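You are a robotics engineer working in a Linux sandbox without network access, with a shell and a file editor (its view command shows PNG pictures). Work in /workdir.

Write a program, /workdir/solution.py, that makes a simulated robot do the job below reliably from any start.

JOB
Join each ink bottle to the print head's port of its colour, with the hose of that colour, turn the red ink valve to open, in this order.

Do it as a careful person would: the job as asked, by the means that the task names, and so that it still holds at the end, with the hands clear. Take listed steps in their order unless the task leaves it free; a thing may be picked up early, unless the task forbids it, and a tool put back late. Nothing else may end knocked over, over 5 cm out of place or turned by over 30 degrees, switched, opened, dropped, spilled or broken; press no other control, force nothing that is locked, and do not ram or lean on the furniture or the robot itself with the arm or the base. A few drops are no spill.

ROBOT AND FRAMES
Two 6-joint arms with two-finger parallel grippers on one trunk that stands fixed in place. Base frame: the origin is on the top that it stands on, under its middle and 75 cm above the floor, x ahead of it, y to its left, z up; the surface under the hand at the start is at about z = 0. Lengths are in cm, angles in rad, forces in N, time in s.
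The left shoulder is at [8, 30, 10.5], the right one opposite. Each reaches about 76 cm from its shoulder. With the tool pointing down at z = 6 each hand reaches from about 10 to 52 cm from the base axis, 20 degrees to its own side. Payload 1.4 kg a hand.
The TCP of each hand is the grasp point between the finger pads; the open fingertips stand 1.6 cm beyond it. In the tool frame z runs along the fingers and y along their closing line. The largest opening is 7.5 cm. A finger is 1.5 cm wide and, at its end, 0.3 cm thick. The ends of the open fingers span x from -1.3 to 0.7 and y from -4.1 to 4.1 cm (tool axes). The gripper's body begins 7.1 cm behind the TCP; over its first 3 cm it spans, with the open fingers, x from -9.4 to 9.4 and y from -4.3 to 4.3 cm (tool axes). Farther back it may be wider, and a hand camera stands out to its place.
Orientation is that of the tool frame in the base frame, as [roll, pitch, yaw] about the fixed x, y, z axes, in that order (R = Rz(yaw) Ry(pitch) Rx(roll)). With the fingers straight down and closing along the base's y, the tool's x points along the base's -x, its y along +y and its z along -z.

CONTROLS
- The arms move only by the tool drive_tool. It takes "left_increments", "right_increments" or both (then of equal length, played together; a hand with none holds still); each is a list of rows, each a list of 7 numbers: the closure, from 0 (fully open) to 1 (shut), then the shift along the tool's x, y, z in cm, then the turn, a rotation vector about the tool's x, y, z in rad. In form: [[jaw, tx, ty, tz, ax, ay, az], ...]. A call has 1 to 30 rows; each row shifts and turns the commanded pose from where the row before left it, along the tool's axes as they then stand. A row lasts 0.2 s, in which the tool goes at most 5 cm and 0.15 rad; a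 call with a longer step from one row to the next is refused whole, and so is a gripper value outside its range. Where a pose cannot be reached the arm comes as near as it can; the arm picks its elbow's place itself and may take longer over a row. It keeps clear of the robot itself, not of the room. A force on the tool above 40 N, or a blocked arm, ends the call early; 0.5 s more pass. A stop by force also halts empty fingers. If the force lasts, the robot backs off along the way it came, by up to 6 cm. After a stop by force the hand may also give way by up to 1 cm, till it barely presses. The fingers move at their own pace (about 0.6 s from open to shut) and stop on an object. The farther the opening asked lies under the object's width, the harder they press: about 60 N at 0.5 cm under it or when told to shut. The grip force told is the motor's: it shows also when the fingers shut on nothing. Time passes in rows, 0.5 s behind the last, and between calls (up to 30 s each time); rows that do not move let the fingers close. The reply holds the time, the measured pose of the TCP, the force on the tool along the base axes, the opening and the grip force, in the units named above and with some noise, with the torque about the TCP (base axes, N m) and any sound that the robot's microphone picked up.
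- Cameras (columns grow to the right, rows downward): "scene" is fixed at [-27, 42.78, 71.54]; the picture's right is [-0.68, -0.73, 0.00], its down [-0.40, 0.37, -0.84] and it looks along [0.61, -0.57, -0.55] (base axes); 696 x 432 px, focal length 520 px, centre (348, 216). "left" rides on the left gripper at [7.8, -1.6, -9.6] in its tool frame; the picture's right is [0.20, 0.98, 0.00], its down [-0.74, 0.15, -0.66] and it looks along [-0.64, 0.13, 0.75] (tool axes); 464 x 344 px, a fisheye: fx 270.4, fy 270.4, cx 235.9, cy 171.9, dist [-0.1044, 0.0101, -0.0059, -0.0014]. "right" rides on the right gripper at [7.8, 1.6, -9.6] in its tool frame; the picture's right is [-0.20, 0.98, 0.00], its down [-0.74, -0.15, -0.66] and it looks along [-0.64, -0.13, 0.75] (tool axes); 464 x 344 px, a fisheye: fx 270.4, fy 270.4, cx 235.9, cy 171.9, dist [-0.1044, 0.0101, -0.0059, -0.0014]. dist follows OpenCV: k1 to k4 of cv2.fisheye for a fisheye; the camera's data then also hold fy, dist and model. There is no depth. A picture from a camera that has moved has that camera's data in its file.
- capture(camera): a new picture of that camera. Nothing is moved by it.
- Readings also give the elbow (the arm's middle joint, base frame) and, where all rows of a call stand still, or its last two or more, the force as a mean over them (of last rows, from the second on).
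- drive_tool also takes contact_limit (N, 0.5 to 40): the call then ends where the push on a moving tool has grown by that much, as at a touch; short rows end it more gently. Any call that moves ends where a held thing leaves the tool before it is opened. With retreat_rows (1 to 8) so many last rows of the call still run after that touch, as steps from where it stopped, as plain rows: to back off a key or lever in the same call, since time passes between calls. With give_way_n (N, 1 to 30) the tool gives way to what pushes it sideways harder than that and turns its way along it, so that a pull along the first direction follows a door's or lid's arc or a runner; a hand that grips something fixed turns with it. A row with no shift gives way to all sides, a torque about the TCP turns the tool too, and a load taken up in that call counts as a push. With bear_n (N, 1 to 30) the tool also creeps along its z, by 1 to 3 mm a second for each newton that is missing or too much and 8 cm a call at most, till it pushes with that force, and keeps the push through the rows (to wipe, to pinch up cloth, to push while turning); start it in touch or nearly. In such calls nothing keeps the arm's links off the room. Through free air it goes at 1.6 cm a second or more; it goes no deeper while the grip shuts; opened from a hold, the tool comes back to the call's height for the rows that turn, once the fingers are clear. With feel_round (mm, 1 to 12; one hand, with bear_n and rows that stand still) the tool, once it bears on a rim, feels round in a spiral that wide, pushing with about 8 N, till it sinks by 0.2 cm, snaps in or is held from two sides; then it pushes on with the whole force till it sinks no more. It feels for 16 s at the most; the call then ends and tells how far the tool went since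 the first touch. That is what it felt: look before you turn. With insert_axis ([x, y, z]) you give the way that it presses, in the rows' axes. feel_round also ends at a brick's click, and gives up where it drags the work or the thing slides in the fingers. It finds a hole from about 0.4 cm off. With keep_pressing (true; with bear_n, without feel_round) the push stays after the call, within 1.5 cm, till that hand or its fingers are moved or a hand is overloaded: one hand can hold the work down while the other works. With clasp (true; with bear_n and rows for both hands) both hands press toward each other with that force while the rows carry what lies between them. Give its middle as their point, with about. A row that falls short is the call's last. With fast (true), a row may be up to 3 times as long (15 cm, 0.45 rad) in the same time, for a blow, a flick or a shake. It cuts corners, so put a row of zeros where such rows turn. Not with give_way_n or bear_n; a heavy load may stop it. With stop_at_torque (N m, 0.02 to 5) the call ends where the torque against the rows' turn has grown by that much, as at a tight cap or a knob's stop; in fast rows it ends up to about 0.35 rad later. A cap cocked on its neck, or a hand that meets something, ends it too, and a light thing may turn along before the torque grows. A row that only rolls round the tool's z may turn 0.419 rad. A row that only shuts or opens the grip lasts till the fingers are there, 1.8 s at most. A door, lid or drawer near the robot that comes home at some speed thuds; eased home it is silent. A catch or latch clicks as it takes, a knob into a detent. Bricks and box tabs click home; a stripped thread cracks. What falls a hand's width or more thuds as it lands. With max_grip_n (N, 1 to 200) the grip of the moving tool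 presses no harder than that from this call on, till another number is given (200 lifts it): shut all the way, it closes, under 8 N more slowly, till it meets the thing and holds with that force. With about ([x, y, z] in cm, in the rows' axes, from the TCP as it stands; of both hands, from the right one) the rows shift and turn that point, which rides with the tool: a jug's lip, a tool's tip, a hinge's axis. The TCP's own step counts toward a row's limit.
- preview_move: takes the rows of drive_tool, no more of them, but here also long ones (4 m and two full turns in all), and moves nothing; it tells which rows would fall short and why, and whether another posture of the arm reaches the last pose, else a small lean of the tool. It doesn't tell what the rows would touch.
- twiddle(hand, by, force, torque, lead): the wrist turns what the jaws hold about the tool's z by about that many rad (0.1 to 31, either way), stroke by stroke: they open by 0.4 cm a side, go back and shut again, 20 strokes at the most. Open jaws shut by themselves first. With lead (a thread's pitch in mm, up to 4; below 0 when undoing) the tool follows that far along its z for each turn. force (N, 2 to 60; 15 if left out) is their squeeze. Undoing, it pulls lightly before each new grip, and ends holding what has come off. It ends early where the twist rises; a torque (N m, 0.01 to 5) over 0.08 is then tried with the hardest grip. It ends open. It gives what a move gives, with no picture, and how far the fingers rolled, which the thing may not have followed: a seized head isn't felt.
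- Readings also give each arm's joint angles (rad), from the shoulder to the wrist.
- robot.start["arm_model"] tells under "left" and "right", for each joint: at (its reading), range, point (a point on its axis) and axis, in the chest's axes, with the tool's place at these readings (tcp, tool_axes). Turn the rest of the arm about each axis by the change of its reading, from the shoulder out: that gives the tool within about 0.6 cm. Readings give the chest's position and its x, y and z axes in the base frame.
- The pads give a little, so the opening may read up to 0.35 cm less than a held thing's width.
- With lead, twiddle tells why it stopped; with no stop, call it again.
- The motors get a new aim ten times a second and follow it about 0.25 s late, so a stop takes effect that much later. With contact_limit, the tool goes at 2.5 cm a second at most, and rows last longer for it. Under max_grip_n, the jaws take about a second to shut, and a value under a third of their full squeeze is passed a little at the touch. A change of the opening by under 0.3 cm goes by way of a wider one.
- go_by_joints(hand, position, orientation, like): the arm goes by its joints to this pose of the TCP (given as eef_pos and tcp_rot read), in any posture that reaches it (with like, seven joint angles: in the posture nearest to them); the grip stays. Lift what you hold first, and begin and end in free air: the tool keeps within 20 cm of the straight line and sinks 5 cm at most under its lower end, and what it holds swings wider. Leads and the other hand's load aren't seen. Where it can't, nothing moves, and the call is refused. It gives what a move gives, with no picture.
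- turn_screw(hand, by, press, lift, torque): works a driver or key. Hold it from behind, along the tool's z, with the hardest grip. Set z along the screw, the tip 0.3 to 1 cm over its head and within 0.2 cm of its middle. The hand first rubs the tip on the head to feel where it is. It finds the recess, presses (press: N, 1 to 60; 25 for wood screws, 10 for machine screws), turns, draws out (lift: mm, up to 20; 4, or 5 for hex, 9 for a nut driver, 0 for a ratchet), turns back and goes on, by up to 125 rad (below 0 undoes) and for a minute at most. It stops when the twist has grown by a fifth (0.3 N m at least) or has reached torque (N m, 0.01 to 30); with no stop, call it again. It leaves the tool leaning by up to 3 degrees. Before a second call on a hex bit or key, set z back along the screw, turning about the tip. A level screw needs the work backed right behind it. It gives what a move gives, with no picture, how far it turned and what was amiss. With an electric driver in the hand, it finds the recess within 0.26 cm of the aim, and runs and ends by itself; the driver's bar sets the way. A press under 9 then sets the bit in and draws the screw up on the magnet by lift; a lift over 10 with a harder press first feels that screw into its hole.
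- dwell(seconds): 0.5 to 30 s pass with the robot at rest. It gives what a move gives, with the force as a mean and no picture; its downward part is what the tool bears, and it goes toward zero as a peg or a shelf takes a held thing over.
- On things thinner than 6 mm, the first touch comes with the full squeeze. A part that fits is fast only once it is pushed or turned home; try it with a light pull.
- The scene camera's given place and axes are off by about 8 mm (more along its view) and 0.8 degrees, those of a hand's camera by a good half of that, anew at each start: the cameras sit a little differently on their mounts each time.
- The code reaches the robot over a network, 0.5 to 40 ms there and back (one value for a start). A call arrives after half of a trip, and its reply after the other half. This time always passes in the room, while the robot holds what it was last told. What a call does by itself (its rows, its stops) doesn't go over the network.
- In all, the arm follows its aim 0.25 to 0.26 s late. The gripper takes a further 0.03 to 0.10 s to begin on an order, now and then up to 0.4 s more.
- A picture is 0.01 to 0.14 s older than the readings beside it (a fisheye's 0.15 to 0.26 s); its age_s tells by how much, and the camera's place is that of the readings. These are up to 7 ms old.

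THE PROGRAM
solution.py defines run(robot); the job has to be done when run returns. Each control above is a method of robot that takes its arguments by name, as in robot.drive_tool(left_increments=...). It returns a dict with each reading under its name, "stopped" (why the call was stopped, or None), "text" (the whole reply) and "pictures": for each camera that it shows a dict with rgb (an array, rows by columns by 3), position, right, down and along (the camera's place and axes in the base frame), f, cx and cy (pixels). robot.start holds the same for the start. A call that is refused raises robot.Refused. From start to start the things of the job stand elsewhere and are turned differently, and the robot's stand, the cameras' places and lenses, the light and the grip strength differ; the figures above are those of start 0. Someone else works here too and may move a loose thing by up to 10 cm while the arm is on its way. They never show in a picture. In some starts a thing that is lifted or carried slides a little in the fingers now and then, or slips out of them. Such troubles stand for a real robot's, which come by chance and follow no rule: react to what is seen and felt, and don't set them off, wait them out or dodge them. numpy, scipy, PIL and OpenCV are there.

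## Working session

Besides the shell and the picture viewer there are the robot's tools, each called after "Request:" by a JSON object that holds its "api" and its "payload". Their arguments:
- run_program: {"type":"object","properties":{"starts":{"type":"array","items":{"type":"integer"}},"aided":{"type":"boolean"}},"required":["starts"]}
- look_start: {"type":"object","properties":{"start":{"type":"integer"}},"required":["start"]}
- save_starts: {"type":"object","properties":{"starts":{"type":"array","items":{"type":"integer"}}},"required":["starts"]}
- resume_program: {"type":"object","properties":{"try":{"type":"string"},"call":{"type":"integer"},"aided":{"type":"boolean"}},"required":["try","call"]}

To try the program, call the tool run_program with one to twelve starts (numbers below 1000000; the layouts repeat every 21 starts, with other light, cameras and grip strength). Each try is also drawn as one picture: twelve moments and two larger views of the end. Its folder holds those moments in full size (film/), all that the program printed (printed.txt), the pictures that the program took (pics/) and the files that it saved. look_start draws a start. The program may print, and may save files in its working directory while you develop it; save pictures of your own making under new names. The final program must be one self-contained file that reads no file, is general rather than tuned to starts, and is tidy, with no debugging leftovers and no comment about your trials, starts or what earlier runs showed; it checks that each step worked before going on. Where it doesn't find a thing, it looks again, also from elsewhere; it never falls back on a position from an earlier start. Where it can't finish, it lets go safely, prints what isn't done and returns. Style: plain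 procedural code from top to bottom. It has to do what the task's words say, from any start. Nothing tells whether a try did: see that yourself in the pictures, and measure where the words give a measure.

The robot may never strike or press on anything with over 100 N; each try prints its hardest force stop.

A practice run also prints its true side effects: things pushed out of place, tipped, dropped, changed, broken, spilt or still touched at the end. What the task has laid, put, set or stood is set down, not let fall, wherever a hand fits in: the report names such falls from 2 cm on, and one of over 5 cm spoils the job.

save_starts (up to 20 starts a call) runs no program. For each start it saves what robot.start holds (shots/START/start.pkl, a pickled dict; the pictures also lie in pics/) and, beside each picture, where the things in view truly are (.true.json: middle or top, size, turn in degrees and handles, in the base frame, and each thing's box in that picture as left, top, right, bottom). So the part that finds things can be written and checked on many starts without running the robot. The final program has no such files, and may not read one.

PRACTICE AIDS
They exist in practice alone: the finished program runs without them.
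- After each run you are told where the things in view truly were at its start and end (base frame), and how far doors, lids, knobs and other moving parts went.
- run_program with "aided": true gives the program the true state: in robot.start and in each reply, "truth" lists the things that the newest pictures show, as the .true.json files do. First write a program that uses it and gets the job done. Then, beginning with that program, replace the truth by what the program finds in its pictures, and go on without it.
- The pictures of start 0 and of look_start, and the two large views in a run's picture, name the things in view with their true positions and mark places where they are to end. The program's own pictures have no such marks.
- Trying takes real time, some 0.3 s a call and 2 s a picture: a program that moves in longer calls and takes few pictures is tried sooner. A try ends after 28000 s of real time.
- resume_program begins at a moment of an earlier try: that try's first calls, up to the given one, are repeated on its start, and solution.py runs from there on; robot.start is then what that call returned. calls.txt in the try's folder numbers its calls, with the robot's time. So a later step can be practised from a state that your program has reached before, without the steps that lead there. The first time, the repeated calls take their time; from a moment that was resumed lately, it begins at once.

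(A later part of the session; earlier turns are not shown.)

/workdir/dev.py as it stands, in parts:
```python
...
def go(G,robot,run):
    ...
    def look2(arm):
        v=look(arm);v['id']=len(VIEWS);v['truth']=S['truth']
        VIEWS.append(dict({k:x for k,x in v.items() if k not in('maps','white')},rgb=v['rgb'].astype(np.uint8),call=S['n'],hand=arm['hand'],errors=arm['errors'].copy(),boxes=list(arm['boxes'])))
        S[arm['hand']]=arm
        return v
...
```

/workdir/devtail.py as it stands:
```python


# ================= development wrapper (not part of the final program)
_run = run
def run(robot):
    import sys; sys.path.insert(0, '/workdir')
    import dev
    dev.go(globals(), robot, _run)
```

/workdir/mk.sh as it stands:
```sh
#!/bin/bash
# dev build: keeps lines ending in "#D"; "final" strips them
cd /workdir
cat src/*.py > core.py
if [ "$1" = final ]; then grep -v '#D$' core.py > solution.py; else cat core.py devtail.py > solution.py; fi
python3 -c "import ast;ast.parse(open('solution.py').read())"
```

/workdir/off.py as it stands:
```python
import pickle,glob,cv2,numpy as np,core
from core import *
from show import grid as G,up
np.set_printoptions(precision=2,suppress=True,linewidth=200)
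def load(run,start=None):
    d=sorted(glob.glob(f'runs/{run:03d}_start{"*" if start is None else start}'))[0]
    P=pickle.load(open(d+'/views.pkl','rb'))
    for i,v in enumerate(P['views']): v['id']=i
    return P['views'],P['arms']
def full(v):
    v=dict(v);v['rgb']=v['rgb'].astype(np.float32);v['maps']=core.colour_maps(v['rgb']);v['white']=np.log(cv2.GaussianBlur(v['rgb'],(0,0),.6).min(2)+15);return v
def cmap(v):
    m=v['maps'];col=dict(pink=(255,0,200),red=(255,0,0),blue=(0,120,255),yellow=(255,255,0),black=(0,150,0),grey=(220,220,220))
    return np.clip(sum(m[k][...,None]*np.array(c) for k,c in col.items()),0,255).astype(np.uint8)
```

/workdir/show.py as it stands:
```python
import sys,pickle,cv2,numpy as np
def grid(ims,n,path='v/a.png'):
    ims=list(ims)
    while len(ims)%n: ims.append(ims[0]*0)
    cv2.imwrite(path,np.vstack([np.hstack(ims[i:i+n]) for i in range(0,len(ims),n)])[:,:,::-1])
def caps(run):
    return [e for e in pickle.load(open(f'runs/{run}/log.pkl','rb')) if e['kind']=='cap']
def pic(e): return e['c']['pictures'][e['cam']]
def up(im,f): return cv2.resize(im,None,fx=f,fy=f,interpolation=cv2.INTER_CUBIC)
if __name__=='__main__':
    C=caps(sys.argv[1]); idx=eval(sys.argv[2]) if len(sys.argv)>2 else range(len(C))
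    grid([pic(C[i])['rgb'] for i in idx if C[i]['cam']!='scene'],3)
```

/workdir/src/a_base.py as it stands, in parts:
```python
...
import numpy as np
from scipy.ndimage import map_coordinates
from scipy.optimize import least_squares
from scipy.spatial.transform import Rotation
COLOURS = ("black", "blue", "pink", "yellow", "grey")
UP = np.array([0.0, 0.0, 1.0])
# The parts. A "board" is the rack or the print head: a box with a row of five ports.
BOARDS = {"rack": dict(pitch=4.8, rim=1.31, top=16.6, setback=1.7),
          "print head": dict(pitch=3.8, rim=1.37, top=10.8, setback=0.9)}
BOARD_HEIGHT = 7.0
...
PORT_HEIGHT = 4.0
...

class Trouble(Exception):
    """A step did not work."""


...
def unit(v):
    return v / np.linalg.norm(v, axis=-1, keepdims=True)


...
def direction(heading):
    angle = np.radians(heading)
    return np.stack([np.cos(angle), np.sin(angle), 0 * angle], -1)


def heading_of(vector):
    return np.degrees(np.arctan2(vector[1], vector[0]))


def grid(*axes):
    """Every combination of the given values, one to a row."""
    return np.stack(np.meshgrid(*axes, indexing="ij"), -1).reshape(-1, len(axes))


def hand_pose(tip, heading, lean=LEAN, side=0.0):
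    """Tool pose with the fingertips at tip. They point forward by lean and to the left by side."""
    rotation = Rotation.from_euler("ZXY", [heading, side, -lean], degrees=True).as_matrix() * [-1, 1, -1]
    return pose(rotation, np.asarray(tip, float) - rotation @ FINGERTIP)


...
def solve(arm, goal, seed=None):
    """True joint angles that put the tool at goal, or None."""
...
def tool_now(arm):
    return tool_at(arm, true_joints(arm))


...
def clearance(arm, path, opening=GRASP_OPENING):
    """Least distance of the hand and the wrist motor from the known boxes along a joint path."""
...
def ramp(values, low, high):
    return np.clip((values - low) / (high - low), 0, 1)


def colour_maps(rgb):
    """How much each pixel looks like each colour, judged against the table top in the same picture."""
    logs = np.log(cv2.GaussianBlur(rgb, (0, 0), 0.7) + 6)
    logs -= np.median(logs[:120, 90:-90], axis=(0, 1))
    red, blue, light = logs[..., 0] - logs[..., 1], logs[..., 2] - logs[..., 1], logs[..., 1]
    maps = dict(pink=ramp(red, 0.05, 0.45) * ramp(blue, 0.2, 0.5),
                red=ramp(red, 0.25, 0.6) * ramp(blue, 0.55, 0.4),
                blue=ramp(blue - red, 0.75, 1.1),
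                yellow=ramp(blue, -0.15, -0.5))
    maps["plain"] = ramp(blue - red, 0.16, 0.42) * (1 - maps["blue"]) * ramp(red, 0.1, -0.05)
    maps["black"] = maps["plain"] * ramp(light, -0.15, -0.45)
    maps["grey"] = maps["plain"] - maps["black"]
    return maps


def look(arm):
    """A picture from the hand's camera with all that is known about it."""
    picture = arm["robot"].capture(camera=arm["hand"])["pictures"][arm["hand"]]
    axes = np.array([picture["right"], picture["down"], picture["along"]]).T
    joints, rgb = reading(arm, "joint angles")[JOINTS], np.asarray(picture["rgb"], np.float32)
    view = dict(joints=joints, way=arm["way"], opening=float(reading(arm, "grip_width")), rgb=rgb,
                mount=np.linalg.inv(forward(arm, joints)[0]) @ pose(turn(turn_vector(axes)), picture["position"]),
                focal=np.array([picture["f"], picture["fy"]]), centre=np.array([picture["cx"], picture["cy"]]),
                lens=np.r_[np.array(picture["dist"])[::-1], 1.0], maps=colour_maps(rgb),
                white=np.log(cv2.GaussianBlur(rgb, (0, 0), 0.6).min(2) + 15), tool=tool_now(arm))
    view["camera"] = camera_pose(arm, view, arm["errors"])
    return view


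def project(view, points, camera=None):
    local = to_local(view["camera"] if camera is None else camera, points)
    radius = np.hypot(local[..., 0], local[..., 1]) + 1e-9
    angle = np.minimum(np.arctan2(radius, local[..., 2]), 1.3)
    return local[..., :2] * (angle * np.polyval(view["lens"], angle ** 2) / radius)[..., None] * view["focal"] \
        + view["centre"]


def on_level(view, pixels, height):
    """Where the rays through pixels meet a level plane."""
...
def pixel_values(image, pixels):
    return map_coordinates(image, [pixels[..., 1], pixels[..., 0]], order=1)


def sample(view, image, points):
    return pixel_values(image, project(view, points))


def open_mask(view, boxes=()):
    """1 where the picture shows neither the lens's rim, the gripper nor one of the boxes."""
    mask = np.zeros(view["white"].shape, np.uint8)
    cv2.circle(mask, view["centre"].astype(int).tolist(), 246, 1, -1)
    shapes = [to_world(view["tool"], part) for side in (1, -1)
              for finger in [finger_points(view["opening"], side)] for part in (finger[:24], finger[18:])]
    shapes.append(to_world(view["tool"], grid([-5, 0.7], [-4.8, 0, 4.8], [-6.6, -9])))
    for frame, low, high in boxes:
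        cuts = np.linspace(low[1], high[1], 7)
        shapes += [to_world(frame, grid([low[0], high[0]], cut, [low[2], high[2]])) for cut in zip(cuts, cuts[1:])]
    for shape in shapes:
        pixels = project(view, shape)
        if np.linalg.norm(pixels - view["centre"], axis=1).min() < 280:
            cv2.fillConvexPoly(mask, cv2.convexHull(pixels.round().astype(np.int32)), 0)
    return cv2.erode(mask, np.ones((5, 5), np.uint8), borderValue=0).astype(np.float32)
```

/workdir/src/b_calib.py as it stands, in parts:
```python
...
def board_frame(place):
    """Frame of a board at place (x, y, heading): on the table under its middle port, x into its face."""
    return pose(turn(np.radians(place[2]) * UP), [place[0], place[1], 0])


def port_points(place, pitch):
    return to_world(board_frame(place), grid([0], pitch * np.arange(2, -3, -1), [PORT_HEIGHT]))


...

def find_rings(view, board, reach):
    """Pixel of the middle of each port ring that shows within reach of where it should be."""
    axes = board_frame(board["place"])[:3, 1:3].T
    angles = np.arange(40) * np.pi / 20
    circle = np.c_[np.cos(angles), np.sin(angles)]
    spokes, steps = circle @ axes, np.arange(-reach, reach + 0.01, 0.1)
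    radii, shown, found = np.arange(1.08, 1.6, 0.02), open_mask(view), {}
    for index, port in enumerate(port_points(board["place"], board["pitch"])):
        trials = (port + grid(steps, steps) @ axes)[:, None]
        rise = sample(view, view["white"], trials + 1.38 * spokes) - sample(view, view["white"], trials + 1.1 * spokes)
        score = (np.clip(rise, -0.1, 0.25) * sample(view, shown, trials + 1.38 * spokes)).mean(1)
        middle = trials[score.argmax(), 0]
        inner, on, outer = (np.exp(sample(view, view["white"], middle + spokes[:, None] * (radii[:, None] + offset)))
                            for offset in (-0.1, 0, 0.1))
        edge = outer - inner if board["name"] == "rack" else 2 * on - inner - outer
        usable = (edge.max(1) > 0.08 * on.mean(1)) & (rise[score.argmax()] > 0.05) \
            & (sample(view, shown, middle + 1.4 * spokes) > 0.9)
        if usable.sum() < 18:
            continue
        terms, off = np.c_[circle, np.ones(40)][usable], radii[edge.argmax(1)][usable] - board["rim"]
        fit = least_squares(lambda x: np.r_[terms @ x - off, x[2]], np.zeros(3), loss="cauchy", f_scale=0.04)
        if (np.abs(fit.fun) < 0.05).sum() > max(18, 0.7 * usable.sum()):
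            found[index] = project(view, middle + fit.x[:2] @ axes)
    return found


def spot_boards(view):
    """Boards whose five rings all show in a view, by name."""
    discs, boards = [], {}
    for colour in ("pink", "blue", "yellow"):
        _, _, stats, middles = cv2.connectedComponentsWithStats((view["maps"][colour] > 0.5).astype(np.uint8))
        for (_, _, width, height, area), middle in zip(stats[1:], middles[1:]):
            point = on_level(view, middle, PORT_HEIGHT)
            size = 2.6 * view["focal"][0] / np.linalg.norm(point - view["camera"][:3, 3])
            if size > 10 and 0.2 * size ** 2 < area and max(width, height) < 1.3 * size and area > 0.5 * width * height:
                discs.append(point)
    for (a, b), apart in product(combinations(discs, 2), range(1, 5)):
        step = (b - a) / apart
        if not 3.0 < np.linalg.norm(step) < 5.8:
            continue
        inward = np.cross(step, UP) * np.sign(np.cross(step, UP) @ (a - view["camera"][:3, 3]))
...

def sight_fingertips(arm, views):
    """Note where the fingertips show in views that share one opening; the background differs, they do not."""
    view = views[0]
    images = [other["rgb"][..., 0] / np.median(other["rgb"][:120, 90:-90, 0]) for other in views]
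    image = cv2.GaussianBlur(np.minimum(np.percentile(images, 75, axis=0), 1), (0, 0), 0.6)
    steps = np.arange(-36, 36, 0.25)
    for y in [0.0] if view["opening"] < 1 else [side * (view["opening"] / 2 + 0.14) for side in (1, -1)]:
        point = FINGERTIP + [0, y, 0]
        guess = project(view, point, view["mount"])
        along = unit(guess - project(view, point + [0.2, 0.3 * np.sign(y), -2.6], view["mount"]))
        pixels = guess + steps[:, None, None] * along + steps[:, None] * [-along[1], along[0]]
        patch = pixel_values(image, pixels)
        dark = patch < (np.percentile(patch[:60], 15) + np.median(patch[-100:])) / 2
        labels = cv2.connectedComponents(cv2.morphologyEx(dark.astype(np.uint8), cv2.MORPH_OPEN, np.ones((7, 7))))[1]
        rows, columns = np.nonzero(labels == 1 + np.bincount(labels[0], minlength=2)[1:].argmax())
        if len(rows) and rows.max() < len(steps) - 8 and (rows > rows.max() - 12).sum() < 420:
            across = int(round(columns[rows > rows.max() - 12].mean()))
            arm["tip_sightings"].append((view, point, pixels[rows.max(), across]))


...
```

View /workdir/v/a.png

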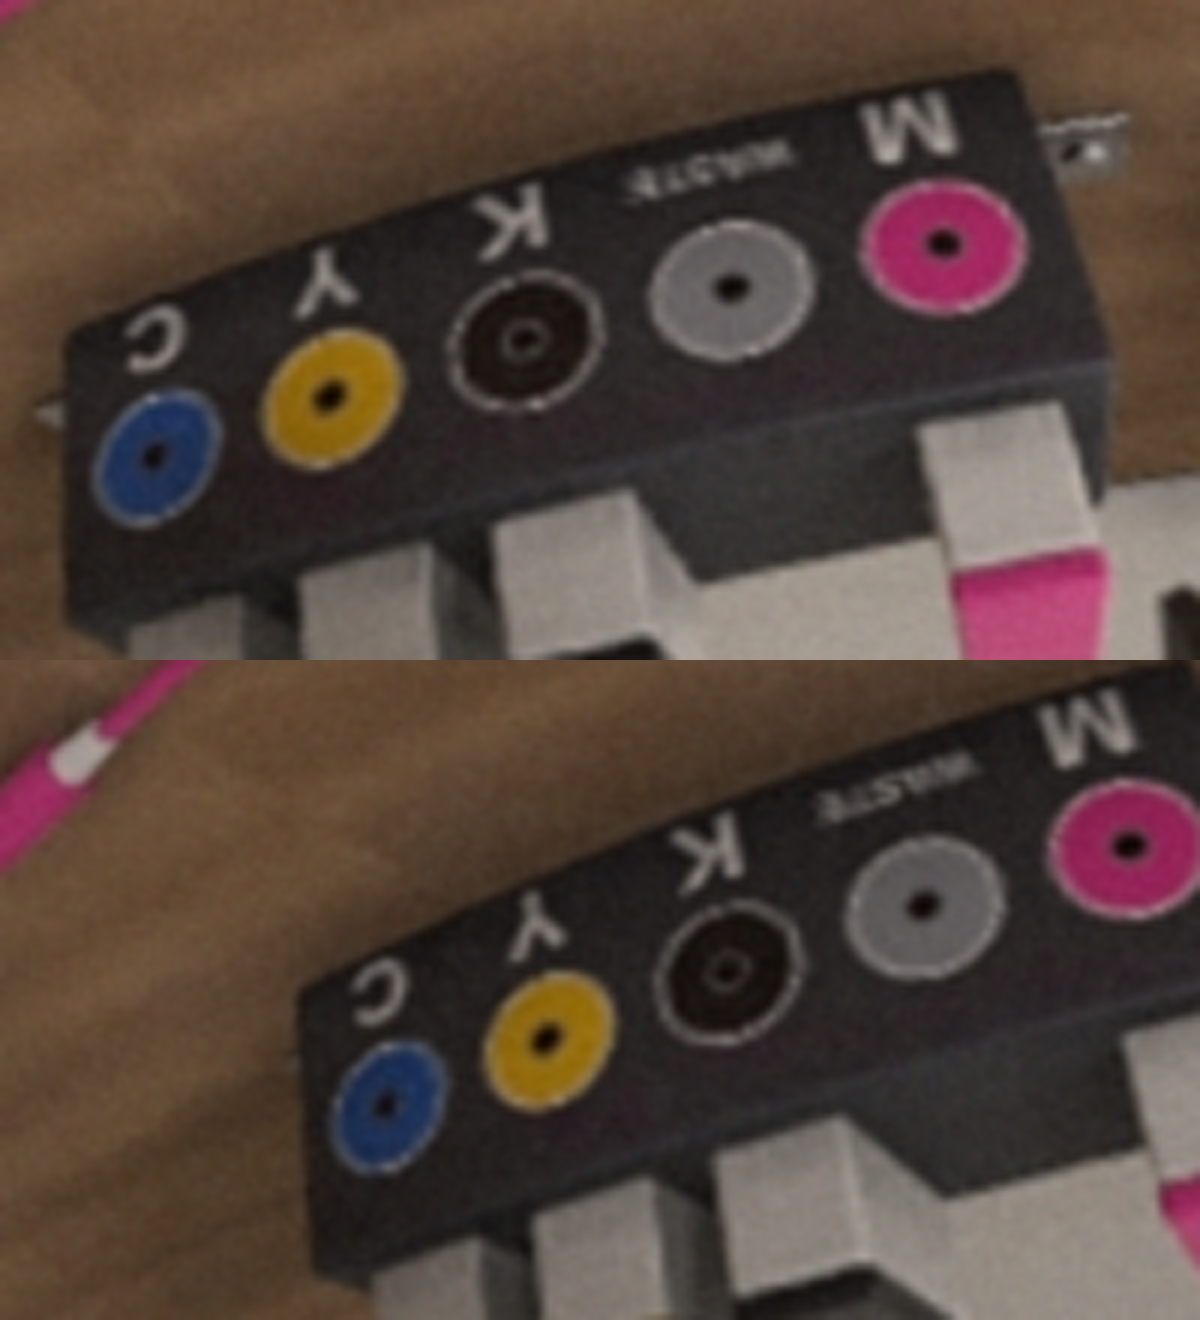

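```bash
cd /workdir && python3 - <<'EOF'
import re
s=open('src/b_calib.py').read()
a=s.index('def find_rings');b=s.index('def sight_fingertips')
s=s[:a]+'''def find_rings(view, board, reach):
    """Pixel of each port ring that shows within reach of where it should be. Rings look alike all round."""
    axes = board_frame(board["place"])[:3, 1:3].T
    disc = (direction(np.arange(0, 360, 15))[:, :2] @ axes)[:, None] * np.arange(0.15, 1.66, 0.1)[:, None]
    shown, image, found = open_mask(view), np.sqrt(cv2.GaussianBlur(view["rgb"], (0, 0), 0.8)), {}
    for index, middle in enumerate(port_points(board["place"], board["pitch"])):
        if sample(view, shown, middle + disc).mean() < 0.7:
            continue
        for step, span in ((0.15, reach), (0.05, 0.15), (0.012, 0.036)):
            trials = middle + grid(*[np.arange(-span, span + step / 2, step)] * 2) @ axes
            slopes = np.gradient(sample(view, image, trials[:, None, None] + disc), axis=2)
            scores = (slopes.mean(1) ** 2).mean((1, 2)) / (slopes ** 2 + 1e-4).mean((1, 2, 3))
            middle = trials[scores.argmax()]
        DEV.get('scores', []).append(round(float(scores.max()), 2)) #D
        if scores.max() > 0.7 and sample(view, shown, middle + disc).min() > 0.9:
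            found[index] = project(view, middle)
    return found


def spot_boards(view):
    """Boards whose five rings all show in a view, by name."""
    discs, boards = [], {}
    for colour in ("pink", "blue", "yellow"):
        _, _, stats, middles = cv2.connectedComponentsWithStats((view["maps"][colour] > 0.5).astype(np.uint8))
        for (_, _, width, height, area), middle in zip(stats[1:], middles[1:]):
            point = on_level(view, middle, PORT_HEIGHT)
            size = 2.6 * view["focal"][0] / np.linalg.norm(point - view["camera"][:3, 3])
            if size > 10 and 0.2 * size ** 2 < area and max(width, height) < 1.3 * size and area > 0.5 * width * height:
                discs.append(point)
    for (a, b), apart, name in product(combinations(discs, 2), range(2, 5), BOARDS):
        step = (b - a) / apart
        if abs(np.linalg.norm(step) / BOARDS[name]["pitch"] - 1) > 0.2:
            continue
        inward = np.cross(step, UP) * np.sign(np.cross(step, UP) @ (a - view["camera"][:3, 3]))
        face = sample(view, view["maps"]["light"], a + grid([0.5, 1.5], [-1, 0, 1]) @ [step, UP])
        if (np.median(face) < 0) != (name == "print head"):
            continue
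        for middle in range(apart - 2, 3):
            board = dict(BOARDS[name], name=name, place=np.r_[(a + middle * step)[:2], heading_of(inward)])
            rings = {} if name in boards else find_rings(view, dict(board, pitch=np.linalg.norm(step)), 0.45)
            if len(rings) == 5:
                spots = on_level(view, list(rings.values()), PORT_HEIGHT)[:, None] \\
                    + 0.55 * grid([-1, 1], [-1, 1]) @ [unit(step), UP]
                likeness = {colour: sample(view, view["maps"][colour], spots).mean(1) for colour in COLOURS}
                likeness["black"] -= 0.3 * sample(view, view["maps"]["light"], spots).mean(1)
                board["colours"] = max(permutations(COLOURS),
                                       key=lambda order: sum(likeness[colour][i] for i, colour in enumerate(order)))
                boards[name] = board, rings
    return boards


'''+s[b:]
open('src/b_calib.py','w').write(s)
s=open('src/a_base.py').read()
s=s.replace('pitch=4.8, rim=1.31,','pitch=4.8,').replace('pitch=3.8, rim=1.37,','pitch=3.8,')
s=s.replace('''    logs -= np.median(logs[:120, 90:-90], axis=(0, 1))
''','''    upper = logs[:150:2, 70:-70:2].reshape(-1, 3)
    warmth = upper[:, 0] - upper[:, 2]
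    logs -= np.median(upper[np.abs(warmth - np.percentile(warmth, 88)) < 0.2], axis=0)
''').replace('''yellow=ramp(blue, -0.15, -0.5))''','''yellow=ramp(blue, -0.15, -0.5), light=light)''')
s=s.replace('''maps=colour_maps(rgb),
                white=np.log(cv2.GaussianBlur(rgb, (0, 0), 0.6).min(2) + 15), tool=tool_now(arm))''','''maps=colour_maps(rgb), tool=tool_now(arm))''')
s=s.replace('view["white"].shape','view["rgb"].shape[:2]')
s=s.replace('''    return map_coordinates(image, [pixels[..., 1], pixels[..., 0]], order=1)
''','''    """The image at any array of pixel positions; 0 outside."""
    flat = pixels.reshape(-1, 2).astype(np.float32)
    sheet = np.resize(flat, (len(flat) // 1000 + 1, 1000, 2))
    values = cv2.remap(image, sheet, None, cv2.INTER_LINEAR).reshape(-1, *image.shape[2:])
    return values[:len(flat)].reshape(pixels.shape[:-1] + image.shape[2:])
''').replace('from scipy.ndimage import map_coordinates\n','')
s=s.replace('''class Trouble''','''DEV = {}; LOG = print; NOTE = lambda *a, **k: None #D
class Trouble''')
open('src/a_base.py','w').write(s)
EOF
sed -i "s/;v\['white'\]=.*;return v/;return v/" off.py
./mk.sh; cat > t1.py <<'EOF'
from off import *
import time
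V,A=load(12)
V=[full(v) for v in V]
for i,v in enumerate(V):
    core.DEV['scores']=[];t=time.time()
    b=core.spot_boards(v);print(i,[(k,x[0]['place'],''.join(c[:3] for c in x[0]['colours'])) for k,x in b.items()],core.DEV['scores'][:15],round(time.time()-t,2))
EOF
python3 t1.py
```

```text
0 [('print head', array([ 44.14, -38.27,   3.18]), 'pingreblayelblu')] [0.98, 0.99, 0.98, 0.99, 0.98, 0.98, 0.56, 0.99, 0.98, 0.56, 0.99, 0.42, 0.98, 0.56, 0.99] 0.08
1 [('print head', array([ 44.94, -38.57,   2.75]), 'pingreblayelblu')] [0.94, 0.63, 0.46, 0.41, 0.99, 0.99, 0.99, 0.97, 0.99, 0.96, 0.94, 0.97, 0.94, 0.97, 0.99] 0.09
2 [('print head', array([ 45.56, -38.83,   2.13]), 'pingreblayelblu'), ('rack', array([44.36, -8.43,  2.24]), 'blablupinyelgre')] [0.98, 0.55, 0.42, 0.3, 0.98, 0.98, 0.98, 0.94, 0.97, 0.9, 0.46, 0.96, 0.97, 0.98, 0.99] 0.09
3 [('rack', array([45.35, -8.01,  1.32]), 'blablupinyelgre')] [0.67, 0.31, 0.34, 0.63, 0.73, 0.99, 0.99, 0.5, 0.43, 0.43, 0.98, 0.99, 0.99, 0.99, 0.98] 0.12
4 [('rack', array([45.02, -8.05,  1.13]), 'blablupinyelgre')] [0.65, 0.3, 0.3, 0.54, 0.72, 0.99, 0.69, 0.41, 0.42, 0.97, 0.99, 0.99, 0.47, 0.5, 0.97] 0.15
5 [('print head', array([ 45.21, -38.84,   1.67]), 'pingreblayelblu'), ('rack', array([44.43, -8.4 ,  1.58]), 'blablupinyelgre')] [0.98, 0.55, 0.46, 0.38, 0.98, 0.98, 0.98, 0.92, 0.96, 0.91, 0.44, 0.96, 0.97, 0.98, 0.99] 0.09
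6 [('print head', array([ 44.8 , -38.53,   1.93]), 'pingreblayelblu')] [0.99, 0.99, 0.97, 0.99, 0.96] 0.03
7 [] [0.38, 0.5, 0.51, 0.39, 0.3, 0.36, 0.5, 0.51, 0.39, 0.3, 0.62, 0.49, 0.29, 0.28, 0.26] 0.17
8 [('print head', array([ 44.27, -38.38,   2.63]), 'pingreblayelblu')] [0.66, 0.42, 0.24, 0.46, 0.63, 0.49, 0.54, 0.38, 0.53, 0.54, 0.32, 0.49, 0.54, 0.38, 0.53] 0.2
9 [('print head', array([ 45.03, -38.46,   2.69]), 'pingreblayelblu')] [0.73, 0.64, 0.43, 0.51, 0.57, 0.5, 0.57, 0.52, 0.52, 0.6, 0.42, 0.5, 0.57, 0.52, 0.52] 0.2
10 [('print head', array([ 45.45, -38.64,   2.33]), 'pingreblayelblu'), ('rack', array([44.32, -8.29,  2.14]), 'blablupinyelgre')] [0.76, 0.43, 0.23, 0.46, 0.49, 0.39, 0.4, 0.31, 0.49, 0.39, 0.4, 0.49, 0.52, 0.27, 0.51] 0.2
11 [('rack', array([45.33, -7.89,  1.09]), 'blablupinyelgre')] [0.7, 0.29, 0.38, 0.63, 0.72, 0.99, 0.99, 0.55, 0.36, 0.98, 0.44, 0.98, 0.98, 0.98, 0.99] 0.12
12 [] [0.67, 0.28, 0.33, 0.62, 0.64, 0.99, 0.99, 0.48, 0.5, 0.98, 0.44, 0.98, 0.98, 0.88, 0.98] 0.17
13 [('print head', array([ 45.23, -38.71,   1.53]), 'pingreblayelblu'), ('rack', array([44.48, -8.29,  1.22]), 'blablupinyelgre')] [0.77, 0.52, 0.28, 0.42, 0.57, 0.46, 0.38, 0.59, 0.6, 0.62, 0.35, 0.46, 0.38, 0.59, 0.6] 0.23
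14 [('print head', array([ 44.83, -38.4 ,   1.8 ]), 'pingreblayelblu')] [0.53, 0.48, 0.46, 0.99, 0.72, 0.56, 0.2, 0.45, 0.6, 0.5, 0.52, 0.47, 0.59, 0.58, 0.37] 0.17
15 [] [0.66, 0.49, 0.2, 0.59, 0.59, 0.5, 0.56, 0.44, 0.53, 0.56, 0.4, 0.5, 0.56, 0.44, 0.53] 0.23
16 [] [0.99, 0.98, 0.99, 0.98, 0.49, 0.99, 0.49, 0.99, 0.42, 0.49, 0.99, 0.42, 0.37, 0.99, 0.97] 0.09
17 [('print head', array([ 44.86, -38.6 ,   3.04]), 'pingreblayelblu')] [0.61, 0.45, 0.28, 0.99, 0.99, 0.99, 0.97, 0.98, 0.96, 0.96, 0.39, 0.28, 0.99, 0.28, 0.96] 0.08
18 [('rack', array([44.33, -8.6 ,  2.37]), 'blablupinyelgre')] [0.98, 0.46, 0.42, 0.39, 0.99, 0.99, 0.99, 0.93, 0.95, 0.99, 0.99, 0.44, 0.31, 0.99, 0.31] 0.14
19 [('rack', array([45.32, -8.12,  1.42]), 'blablupinyelgre')] [0.4, 0.98, 0.99, 0.99, 0.99, 0.98, 0.99, 0.99, 0.99, 0.99, 0.28, 0.99, 0.25, 0.25, 0.99] 0.09
20 [('rack', array([45.18, -8.12,  0.95]), 'blablupinyelgre')] [0.99, 0.63, 0.42, 0.48, 0.95, 0.99, 0.99, 0.42, 0.48, 0.95, 0.34, 0.98, 0.99, 0.99, 0.99] 0.13
21 [('print head', array([ 45.24, -38.92,   1.46]), 'pingreblayelblu'), ('rack', array([44.42, -8.5 ,  1.6 ]), 'blablupinyelgre')] [0.98, 0.48, 0.43, 0.27, 0.99, 0.99, 0.98, 0.92, 0.95, 0.9, 0.45, 0.95, 0.97, 0.98, 0.99] 0.09
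22 [('print head', array([ 44.7 , -38.62,   1.92]), 'pingreblayelblu')] [0.99, 0.99, 0.97, 0.99, 0.96] 0.03
23 [] [] 0.0
```

```bash
cd /workdir && sed -i 's/scores.max() > 0.7 and/scores.max() > 0.85 and/' src/b_calib.py && ./mk.sh && sed -i "s/if k not in('maps','white')/if k not in('maps',)/" dev.py
```

```text
(no output)
```

Request:
{"api": "run_program", "payload": {"starts": [0,1,4,6], "aided": true}}

```text
start 0: the program crashed; ended at 66 s after 45 calls; force stops 0; side effects: none; picture: runs/013_start0/film.png
truly, at the start (base frame, cm): yellow ink hose middle [22.1, -16.4, 0.3]; yellow hose plug middle [25.5, 11.1, 0.6], turned 173.0 degrees; yellow hose plug middle [19.0, -43.9, 0.6], turned -6.0 degrees; grey ink hose middle [15.9, -20.2, 0.3]; grey hose plug middle [18.9, 7.3, 0.6], turned 173.0 degrees; grey hose plug middle [13.0, -47.8, 0.6], turned -5.0 degrees; blue ink hose middle [34.1, -28.9, 0.4]; blue hose plug middle [28.3, -1.9, 0.6], turned 4.0 degrees; blue hose plug middle [40.1, -55.9, 0.6], turned -173.0 degrees; black ink hose middle [32.4, -28.9, 0.3]; black hose plug middle [34.9, -1.7, 0.6], turned 2.0 degrees; black hose plug middle [32.9, -56.0, 0.6], turned -167.0 degrees; pink ink hose middle [42.8, -29.4, 0.3]; pink hose plug middle [39.9, -1.9, 0.6], turned -174.0 degrees; pink hose plug middle [46.0, -56.9, 0.6], turned 9.0 degrees; red ink valve middle [42.7, 10.5, 4.6], turned to 0.0 degrees (shut 0.0, open 90.0)
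truly, at the end (base frame, cm): yellow ink hose middle [22.1, -16.4, 0.3]; yellow hose plug middle [25.5, 11.1, 0.6], turned 173.0 degrees; grey ink hose middle [15.9, -20.2, 0.3]; grey hose plug middle [18.9, 7.3, 0.6], turned 173.0 degrees; grey hose plug middle [13.0, -47.8, 0.6], turned -5.0 degrees; blue ink hose middle [34.1, -28.9, 0.4]; blue hose plug middle [28.3, -1.9, 0.6], turned 4.0 degrees; blue hose plug middle [40.1, -55.9, 0.6], turned -173.0 degrees; black ink hose middle [32.4, -28.9, 0.3]; black hose plug middle [34.9, -1.7, 0.6], turned 2.0 degrees; black hose plug middle [32.9, -56.0, 0.6], turned -167.0 degrees; pink ink hose middle [42.8, -29.4, 0.3]; pink hose plug middle [39.9, -1.9, 0.6], turned -174.0 degrees; pink hose plug middle [46.0, -56.9, 0.6], turned 9.0 degrees; red ink valve middle [42.7, 10.5, 4.6], turned to 0.0 degrees (shut 0.0, open 90.0); long divider middle [32.0, 30.9, 2.8], turned 0.0 degrees
truly, parts that move: red ink valve turns from 0 (shut) to 90 (open) degrees: 0 at the start, 0 to 0 on the way, 0 at the end
time_s: 0.7
left_eef_pos: [39.62, 29.5, 12.15]
left_tcp_rot: [-3.134, -0.009, 3.14]
left_ft_force: [0.1, -0.4, 0.4]
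left_torque: [-0.06, -0.02, 0.04]
left_grip_width: 7.49
left_finger_force: 0.1
left_joint angles: [0.01, 0.433, 0.0, 1.311, 1.407, 1.564, 0.009]
left_elbow: [19.1, 29.89, 34.5]
right_eef_pos: [19.32, -52.69, 12.42]
right_tcp_rot: [-3.136, -0.007, 3.141]
right_ft_force: [-0.1, -0.3, -0.6]
right_torque: [0.0, -0.03, 0.01]
right_grip_width: 7.49
right_finger_force: 0.0
right_joint angles: [-0.902, 0.059, 0.0, 1.77, 1.314, 1.58, -0.902]
right_elbow: [8.18, -32.79, 36.9]
chest position: [0.01, 0.0, 10.51]
chest axes: [[1.0, 0.0, 0.0], [0.0, 1.0, 0.0], [0.0, 0.0, 1.0]]
[-0.   -0.01  0.14  1.73  0.64 -0.17  0.22] [ 0.06  0.03 -0.07  0.1 ] [('print head', array([ 44.25, -38.72,  -0.18]), ('pink', 'grey', 'black', 'yellow', 'blue')), ('rack', array([44.39, -8.71, -0.18]), ('black', 'blue', 'pink', 'yellow', 'grey'))] 9
[-0.    0.73  0.46  1.09  0.37 -0.23  0.17] [ 0.41  0.07 -0.14 -0.07] [('print head', array([ 44.24, -38.62,  -0.16])), ('rack', array([44.28, -8.59, -0.16]))] 30
Traceback (most recent call last):
  File "solution.py", line 567, in run
    dev.go(globals(), robot, _run)
    ~~~~~~^^^^^^^^^^^^^^^^^^^^^^^^
  File "/workdir/dev.py", line 30, in go
    try: run(Wrap(robot))
         ~~~^^^^^^^^^^^^^
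  File "solution.py", line 555, in run
    travel(arm, hand_pose(arm['foot'] + 31 * direction(bearing) + 17 * UP, bearing + 90, -32))
    ~~~~~~^^^^^^^^^^^^^^^^^^^^^^^^^^^^^^^^^^^^^^^^^^^^^^^^^^^^^^^^^^^^^^^^^^^^^^^^^^^^^^^^^^^^
  File "solution.py", line 293, in travel
    raise Trouble("a place was out of reach")
<run_path>.Trouble: a place was out of reach

start 1: the program crashed; ended at 66 s after 45 calls; force stops 0; side effects: none; picture: runs/013_start1/film.png
truly, at the start (base frame, cm): yellow ink hose middle [16.8, -21.8, 0.3]; yellow hose plug middle [16.1, 5.9, 0.6], turned -179.0 degrees; yellow hose plug middle [17.8, -49.4, 0.6], turned 2.0 degrees; grey ink hose middle [25.8, -30.4, 0.3]; grey hose plug middle [24.4, -2.7, 0.6], turned -178.0 degrees; grey hose plug middle [27.3, -58.0, 0.6], turned 4.0 degrees; blue ink hose middle [20.8, -15.3, 0.3]; blue hose plug middle [20.7, 12.3, 0.6], turned 180.0 degrees; blue hose plug middle [21.0, -43.0, 0.6], turned 1.0 degrees; black ink hose middle [31.1, -18.1, 0.3]; black hose plug middle [31.3, 9.5, 0.6], turned 1.0 degrees; black hose plug middle [30.4, -45.7, 0.6], turned -180.0 degrees; pink ink hose middle [31.6, -19.1, 0.4]; pink hose plug middle [27.2, 8.2, 0.6], turned 11.0 degrees; pink hose plug middle [35.3, -46.5, 0.6], turned -172.0 degrees; red ink valve middle [42.7, 10.5, 4.6], turned to 0.0 degrees (shut 0.0, open 90.0)
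truly, at the end (base frame, cm): yellow ink hose middle [16.8, -21.8, 0.3]; yellow hose plug middle [16.1, 5.9, 0.6], turned -179.0 degrees; yellow hose plug middle [17.8, -49.4, 0.6], turned 2.0 degrees; grey ink hose middle [25.8, -30.4, 0.3]; grey hose plug middle [24.4, -2.7, 0.6], turned -178.0 degrees; blue ink hose middle [20.8, -15.3, 0.3]; blue hose plug middle [20.7, 12.3, 0.6], turned 180.0 degrees; blue hose plug middle [21.0, -43.0, 0.6], turned 1.0 degrees; black ink hose middle [31.1, -18.1, 0.3]; black hose plug middle [31.3, 9.5, 0.6], turned 1.0 degrees; black hose plug middle [30.4, -45.7, 0.6], turned -180.0 degrees; pink ink hose middle [31.6, -19.1, 0.4]; pink hose plug middle [27.2, 8.2, 0.6], turned 11.0 degrees; pink hose plug middle [35.3, -46.5, 0.6], turned -172.0 degrees; red ink valve middle [42.7, 10.5, 4.6], turned to 0.0 degrees (shut 0.0, open 90.0); long divider middle [32.0, 30.9, 2.8], turned 0.0 degrees
truly, parts that move: red ink valve turns from 0 (shut) to 90 (open) degrees: 0 at the start, 0 to 0 on the way, 0 at the end
time_s: 0.7
left_eef_pos: [39.67, 29.54, 12.14]
left_tcp_rot: [-3.136, -0.009, -3.142]
left_ft_force: [0.1, 0.1, 0.1]
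left_torque: [0.03, -0.06, -0.02]
left_grip_width: 7.52
left_finger_force: 0.1
left_joint angles: [0.009, 0.433, 0.0, 1.311, 1.405, 1.566, 0.009]
left_elbow: [19.1, 29.91, 34.49]
right_eef_pos: [19.39, -52.65, 12.39]
right_tcp_rot: [-3.138, -0.002, -3.142]
right_ft_force: [0.6, -0.3, 0.3]
right_torque: [-0.03, -0.02, 0.0]
right_grip_width: 7.52
right_finger_force: 0.0
right_joint angles: [-0.902, 0.059, 0.0, 1.77, 1.311, 1.574, -0.902]
right_elbow: [8.21, -32.81, 36.89]
chest position: [-0.01, 0.0, 10.5]
chest axes: [[1.0, 0.0, 0.0], [0.0, 1.0, 0.0], [0.0, 0.0, 1.0]]
[-0.   -0.07  0.11  0.93 -0.18  1.03  0.18] [0.01 0.07 0.37 0.85] [('print head', array([ 44.77, -38.48,  -0.1 ]), ('pink', 'grey', 'black', 'yellow', 'blue')), ('rack', array([44.76, -8.45, -0.19]), ('black', 'blue', 'pink', 'yellow', 'grey'))] 9
[ 0.    0.31 -0.06  0.87 -0.2   1.05  0.15] [-0.04  0.02  0.37  0.69] [('print head', array([ 44.6 , -38.37,   0.04])), ('rack', array([44.6 , -8.37, -0.16]))] 30
Traceback (most recent call last):
  File "solution.py", line 567, in run
    dev.go(globals(), robot, _run)
    ~~~~~~^^^^^^^^^^^^^^^^^^^^^^^^
  File "/workdir/dev.py", line 30, in go
    try: run(Wrap(robot))
         ~~~^^^^^^^^^^^^^
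  File "solution.py", line 555, in run
    travel(arm, hand_pose(arm['foot'] + 31 * direction(bearing) + 17 * UP, bearing + 90, -32))
    ~~~~~~^^^^^^^^^^^^^^^^^^^^^^^^^^^^^^^^^^^^^^^^^^^^^^^^^^^^^^^^^^^^^^^^^^^^^^^^^^^^^^^^^^^^
  File "solution.py", line 293, in travel
    raise Trouble("a place was out of reach")
<run_path>.Trouble: a place was out of reach

start 4: the program crashed; ended at 67 s after 45 calls; force stops 0; side effects: none; picture: runs/013_start4/film.png
truly, at the start (base frame, cm): yellow ink hose middle [21.4, -16.2, 0.3]; yellow hose plug middle [22.8, 10.7, 0.6], turned -167.0 degrees; yellow hose plug middle [17.4, -43.3, 0.6], turned -1.0 degrees; grey ink hose middle [23.3, -21.8, 0.4]; grey hose plug middle [17.4, 4.7, 0.6], turned -157.0 degrees; grey hose plug middle [22.3, -49.1, 0.6], turned -8.0 degrees; blue ink hose middle [36.1, -30.5, 0.3]; blue hose plug middle [39.7, -3.2, 0.6], turned 178.0 degrees; blue hose plug middle [31.9, -57.8, 0.6], turned -6.0 degrees; black ink hose middle [29.6, -19.6, 0.3]; black hose plug middle [27.9, 8.1, 0.7], turned 161.0 degrees; black hose plug middle [31.3, -47.2, 0.7], turned 9.0 degrees; pink ink hose middle [36.3, -19.9, 0.4]; pink hose plug middle [36.3, 7.5, 0.6], turned -8.0 degrees; pink hose plug middle [41.2, -47.0, 0.6], turned -168.0 degrees; red ink valve middle [42.7, 10.5, 4.6], turned to 0.0 degrees (shut 0.0, open 90.0)
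truly, at the end (base frame, cm): yellow ink hose middle [21.4, -16.2, 0.3]; yellow hose plug middle [22.8, 10.7, 0.6], turned -167.0 degrees; grey ink hose middle [23.3, -21.8, 0.4]; grey hose plug middle [17.4, 4.7, 0.6], turned -157.0 degrees; blue ink hose middle [36.1, -30.5, 0.3]; blue hose plug middle [39.7, -3.2, 0.6], turned 178.0 degrees; blue hose plug middle [31.9, -57.8, 0.6], turned -6.0 degrees; black ink hose middle [29.6, -19.6, 0.3]; black hose plug middle [27.9, 8.1, 0.7], turned 161.0 degrees; black hose plug middle [31.3, -47.2, 0.7], turned 9.0 degrees; pink ink hose middle [36.3, -19.9, 0.4]; pink hose plug middle [36.3, 7.5, 0.6], turned -8.0 degrees; pink hose plug middle [41.2, -47.0, 0.6], turned -168.0 degrees; red ink valve middle [42.7, 10.5, 4.6], turned to 0.0 degrees (shut 0.0, open 90.0); long divider middle [32.0, 30.9, 2.8], turned 0.0 degrees; short divider middle [32.0, 27.3, 2.8], turned 0.0 degrees
truly, parts that move: red ink valve turns from 0 (shut) to 90 (open) degrees: 0 at the start, 0 to 0 on the way, 0 at the end
time_s: 0.8
left_eef_pos: [39.75, 29.54, 12.08]
left_tcp_rot: [-3.133, -0.005, -3.142]
left_ft_force: [-0.4, 0.0, 0.0]
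left_torque: [-0.03, 0.0, 0.0]
left_grip_width: 7.5
left_finger_force: 0.1
left_joint angles: [0.009, 0.435, 0.0, 1.312, 1.4, 1.562, 0.009]
left_elbow: [19.11, 29.89, 34.49]
right_eef_pos: [19.38, -52.69, 12.39]
right_tcp_rot: [-3.134, -0.005, -3.141]
right_ft_force: [-0.3, 0.3, 0.2]
right_torque: [-0.01, 0.01, -0.04]
right_grip_width: 7.5
right_finger_force: 0.1
right_joint angles: [-0.902, 0.058, 0.0, 1.77, 1.309, 1.58, -0.901]
right_elbow: [8.2, -32.81, 36.89]
chest position: [0.01, -0.01, 10.52]
chest axes: [[1.0, 0.0, 0.0], [0.0, 1.0, 0.0], [0.0, 0.0, 1.0]]
[-0.    0.44 -0.06  0.33  0.08 -1.66  0.28] [ 0.25 -0.11 -0.19 -0.47] [('print head', array([ 44.92, -38.74,  -0.31]), ('pink', 'grey', 'black', 'yellow', 'blue')), ('rack', array([45.07, -8.76, -0.4 ]), ('black', 'blue', 'pink', 'yellow', 'grey'))] 9
[-0.    0.83  0.41 -0.23 -0.15 -1.74  0.17] [ 0.55 -0.11 -0.24 -0.6 ] [('print head', array([ 44.84, -38.57,  -0.06])), ('rack', array([44.88, -8.56, -0.19]))] 30
Traceback (most recent call last):
  File "solution.py", line 567, in run
    dev.go(globals(), robot, _run)
    ~~~~~~^^^^^^^^^^^^^^^^^^^^^^^^
  File "/workdir/dev.py", line 30, in go
    try: run(Wrap(robot))
         ~~~^^^^^^^^^^^^^
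  File "solution.py", line 555, in run
    travel(arm, hand_pose(arm['foot'] + 31 * direction(bearing) + 17 * UP, bearing + 90, -32))
    ~~~~~~^^^^^^^^^^^^^^^^^^^^^^^^^^^^^^^^^^^^^^^^^^^^^^^^^^^^^^^^^^^^^^^^^^^^^^^^^^^^^^^^^^^^
  File "solution.py", line 293, in travel
    raise Trouble("a place was out of reach")
<run_path>.Trouble: a place was out of reach

start 6: the program crashed; ended at 67 s after 45 calls; force stops 0; side effects: none; picture: runs/013_start6/film.png
truly, at the start (base frame, cm): yellow ink hose middle [21.9, -14.9, 0.3]; yellow hose plug middle [25.5, 12.5, 0.6], turned 171.0 degrees; yellow hose plug middle [18.6, -42.4, 0.6], turned -7.0 degrees; grey ink hose middle [32.3, -11.7, 0.3]; grey hose plug middle [31.3, 15.9, 0.6], turned -178.0 degrees; grey hose plug middle [33.5, -39.4, 0.6], turned 4.0 degrees; blue ink hose middle [40.5, -31.7, 0.3]; blue hose plug middle [42.5, -4.1, 0.6], turned 176.0 degrees; blue hose plug middle [38.7, -59.3, 0.6], turned -3.0 degrees; black ink hose middle [25.3, -23.4, 0.3]; black hose plug middle [27.8, 4.1, 0.6], turned 167.0 degrees; black hose plug middle [25.1, -51.0, 0.6], turned 1.0 degrees; pink ink hose middle [31.7, -25.9, 0.3]; pink hose plug middle [29.2, 1.7, 0.6], turned -175.0 degrees; pink hose plug middle [34.3, -53.4, 0.6], turned 6.0 degrees; red ink valve middle [42.7, 10.5, 4.6], turned to 0.0 degrees (shut 0.0, open 90.0)
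truly, at the end (base frame, cm): yellow ink hose middle [21.9, -14.9, 0.3]; yellow hose plug middle [25.5, 12.5, 0.6], turned 171.0 degrees; yellow hose plug middle [18.6, -42.4, 0.6], turned -7.0 degrees; grey ink hose middle [32.3, -11.7, 0.3]; grey hose plug middle [31.3, 15.9, 0.6], turned -178.0 degrees; grey hose plug middle [33.5, -39.4, 0.6], turned 4.0 degrees; blue ink hose middle [40.5, -31.7, 0.3]; blue hose plug middle [42.5, -4.1, 0.6], turned 176.0 degrees; blue hose plug middle [38.7, -59.3, 0.6], turned -3.0 degrees; black ink hose middle [25.3, -23.4, 0.3]; black hose plug middle [27.8, 4.1, 0.6], turned 167.0 degrees; black hose plug middle [25.1, -51.0, 0.6], turned 1.0 degrees; pink ink hose middle [31.7, -25.9, 0.3]; pink hose plug middle [29.2, 1.7, 0.6], turned -175.0 degrees; pink hose plug middle [34.3, -53.4, 0.6], turned 6.0 degrees; red ink valve middle [42.7, 10.5, 4.6], turned to 0.0 degrees (shut 0.0, open 90.0)
truly, parts that move: red ink valve turns from 0 (shut) to 90 (open) degrees: 0 at the start, 0 to 0 on the way, 0 at the end
time_s: 0.8
left_eef_pos: [39.59, 29.53, 12.14]
left_tcp_rot: [-3.134, -0.01, 3.141]
left_ft_force: [0.1, 0.0, -0.6]
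left_torque: [-0.02, 0.03, 0.03]
left_grip_width: 7.5
left_finger_force: 0.1
left_joint angles: [0.009, 0.431, 0.0, 1.314, 1.405, 1.564, 0.01]
left_elbow: [19.01, 29.89, 34.52]
right_eef_pos: [19.27, -52.65, 12.45]
right_tcp_rot: [-3.136, -0.009, -3.142]
right_ft_force: [0.1, 0.8, -1.0]
right_torque: [0.0, 0.01, 0.0]
right_grip_width: 7.5
right_finger_force: 0.0
right_joint angles: [-0.902, 0.058, 0.0, 1.77, 1.314, 1.581, -0.902]
right_elbow: [8.21, -32.78, 36.9]
chest position: [-0.01, -0.01, 10.49]
chest axes: [[1.0, 0.0, 0.0], [0.0, 1.0, 0.0], [0.0, 0.0, 1.0]]
[-0.    0.27  0.22  2.09  1.7   1.5   0.23] [ 0.16 -0.02  0.67 -0.1 ] [('print head', array([ 43.99, -39.  ,  -0.53]), ('pink', 'grey', 'black', 'yellow', 'blue')), ('rack', array([44.35, -8.99, -0.72]), ('black', 'blue', 'pink', 'yellow', 'grey'))] 9
[-0.    0.97  0.26  1.73  1.58  1.51  0.18] [ 0.41 -0.03  0.67 -0.24] [('print head', array([ 43.96, -38.92,  -0.47])), ('rack', array([44.23, -8.89, -0.69]))] 29
Traceback (most recent call last):
  File "solution.py", line 567, in run
    dev.go(globals(), robot, _run)
    ~~~~~~^^^^^^^^^^^^^^^^^^^^^^^^
  File "/workdir/dev.py", line 30, in go
    try: run(Wrap(robot))
         ~~~^^^^^^^^^^^^^
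  File "solution.py", line 555, in run
    travel(arm, hand_pose(arm['foot'] + 31 * direction(bearing) + 17 * UP, bearing + 90, -32))
    ~~~~~~^^^^^^^^^^^^^^^^^^^^^^^^^^^^^^^^^^^^^^^^^^^^^^^^^^^^^^^^^^^^^^^^^^^^^^^^^^^^^^^^^^^^
  File "solution.py", line 293, in travel
    raise Trouble("a place was out of reach")
<run_path>.Trouble: a place was out of reach
```

```bash
cd /workdir && cat > t1.py <<'EOF'
from off import *
V,A=load(13,0);arm=A['right']
print(arm['range'].T,arm['foot'])
for h in (90,-90):
  for r in (26,30):
    for z in (15,18,21):
      for side in (0,10,20):
        for lean in (-25,):
            T=hand_pose(arm['foot']+r*direction(0)+z*UP,h,lean,-side*np.sign(h))
            q=solve(arm,T)
            if q is not None:
                c=T@V[0]['mount'];print(h,r,z,side,lean,q,c[:3,3]-arm['foot'],c[:3,2],round(min(clearance(arm,[q+[b,0,0,0,0,0]],7.5) for b in np.arange(-1,1,.1)),1))
EOF
python3 t1.py
```

```text
[[-2.58 -1.54  0.03 -1.54  0.03 -2.06]
 [ 3.02  2.06  3.05  1.54  3.11  2.06]] [  6.01 -30.     0.  ]
90 26 15 10 -25 [ 0.47 -0.02  1.85  1.36  2.04 -1.05] [22.06 -2.11 27.89] [ 0.3   0.26 -0.92] 6.8
90 26 15 20 -25 [ 0.52 -0.13  1.99  1.22  2.12 -1.  ] [19.88 -2.11 27.01] [ 0.45  0.26 -0.85] 7.3
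90 26 18 10 -25 [ 0.47 -0.01  1.73  1.48  2.04 -1.05] [22.06 -2.11 30.89] [ 0.3   0.26 -0.92] 6.8
90 26 18 20 -25 [ 0.52 -0.13  1.87  1.34  2.12 -1.  ] [19.88 -2.11 30.01] [ 0.45  0.26 -0.85] 7.3
90 26 21 20 -25 [ 0.52 -0.12  1.73  1.46  2.12 -1.  ] [19.88 -2.11 33.01] [ 0.45  0.26 -0.85] 8.9
90 30 15 10 -25 [ 0.41  0.11  1.72  1.34  2.04 -1.11] [26.06 -2.11 27.89] [ 0.3   0.26 -0.92] 3.5
90 30 15 20 -25 [ 0.45 -0.01  1.87  1.17  2.11 -1.08] [23.88 -2.11 27.01] [ 0.45  0.26 -0.85] 4.4
90 30 18 10 -25 [ 0.41  0.12  1.59  1.46  2.04 -1.11] [26.06 -2.11 30.89] [ 0.3   0.26 -0.92] 4.8
90 30 18 20 -25 [ 0.45 -0.01  1.75  1.28  2.11 -1.08] [23.88 -2.11 30.01] [ 0.45  0.26 -0.85] 5.5
90 30 21 20 -25 [ 0.45  0.    1.62  1.4   2.11 -1.08] [23.88 -2.11 33.01] [ 0.45  0.26 -0.85] 6.3
-90 26 15 10 -25 [-0.47 -0.02  1.85  1.36  1.11  1.05] [25.29  2.11 28.46] [ 0.04 -0.26 -0.96] 6.8
-90 26 15 20 -25 [-0.52 -0.13  1.99  1.22  1.02  1.  ] [22.96  2.11 28.14] [ 0.2  -0.26 -0.94] 7.5
-90 26 18 10 -25 [-0.47 -0.01  1.73  1.48  1.11  1.05] [25.29  2.11 31.46] [ 0.04 -0.26 -0.96] 6.8
-90 26 18 20 -25 [-0.52 -0.13  1.87  1.34  1.02  1.  ] [22.96  2.11 31.14] [ 0.2  -0.26 -0.94] 7.5
-90 26 21 20 -25 [-0.52 -0.12  1.73  1.46  1.02  1.  ] [22.96  2.11 34.14] [ 0.2  -0.26 -0.94] 9.0
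-90 30 15 10 -25 [-0.41  0.11  1.72  1.34  1.1   1.11] [29.29  2.11 28.46] [ 0.04 -0.26 -0.96] 3.3
-90 30 15 20 -25 [-0.45 -0.01  1.87  1.16  1.03  1.08] [26.96  2.11 28.14] [ 0.2  -0.26 -0.94] 4.1
-90 30 18 10 -25 [-0.41  0.12  1.59  1.46  1.1   1.11] [29.29  2.11 31.46] [ 0.04 -0.26 -0.96] 5.0
-90 30 18 20 -25 [-0.45 -0.01  1.75  1.28  1.03  1.08] [26.96  2.11 31.14] [ 0.2  -0.26 -0.94] 5.6
-90 30 21 20 -25 [-0.45  0.    1.62  1.4   1.03  1.08] [26.96  2.11 34.14] [ 0.2  -0.26 -0.94] 6.2
```

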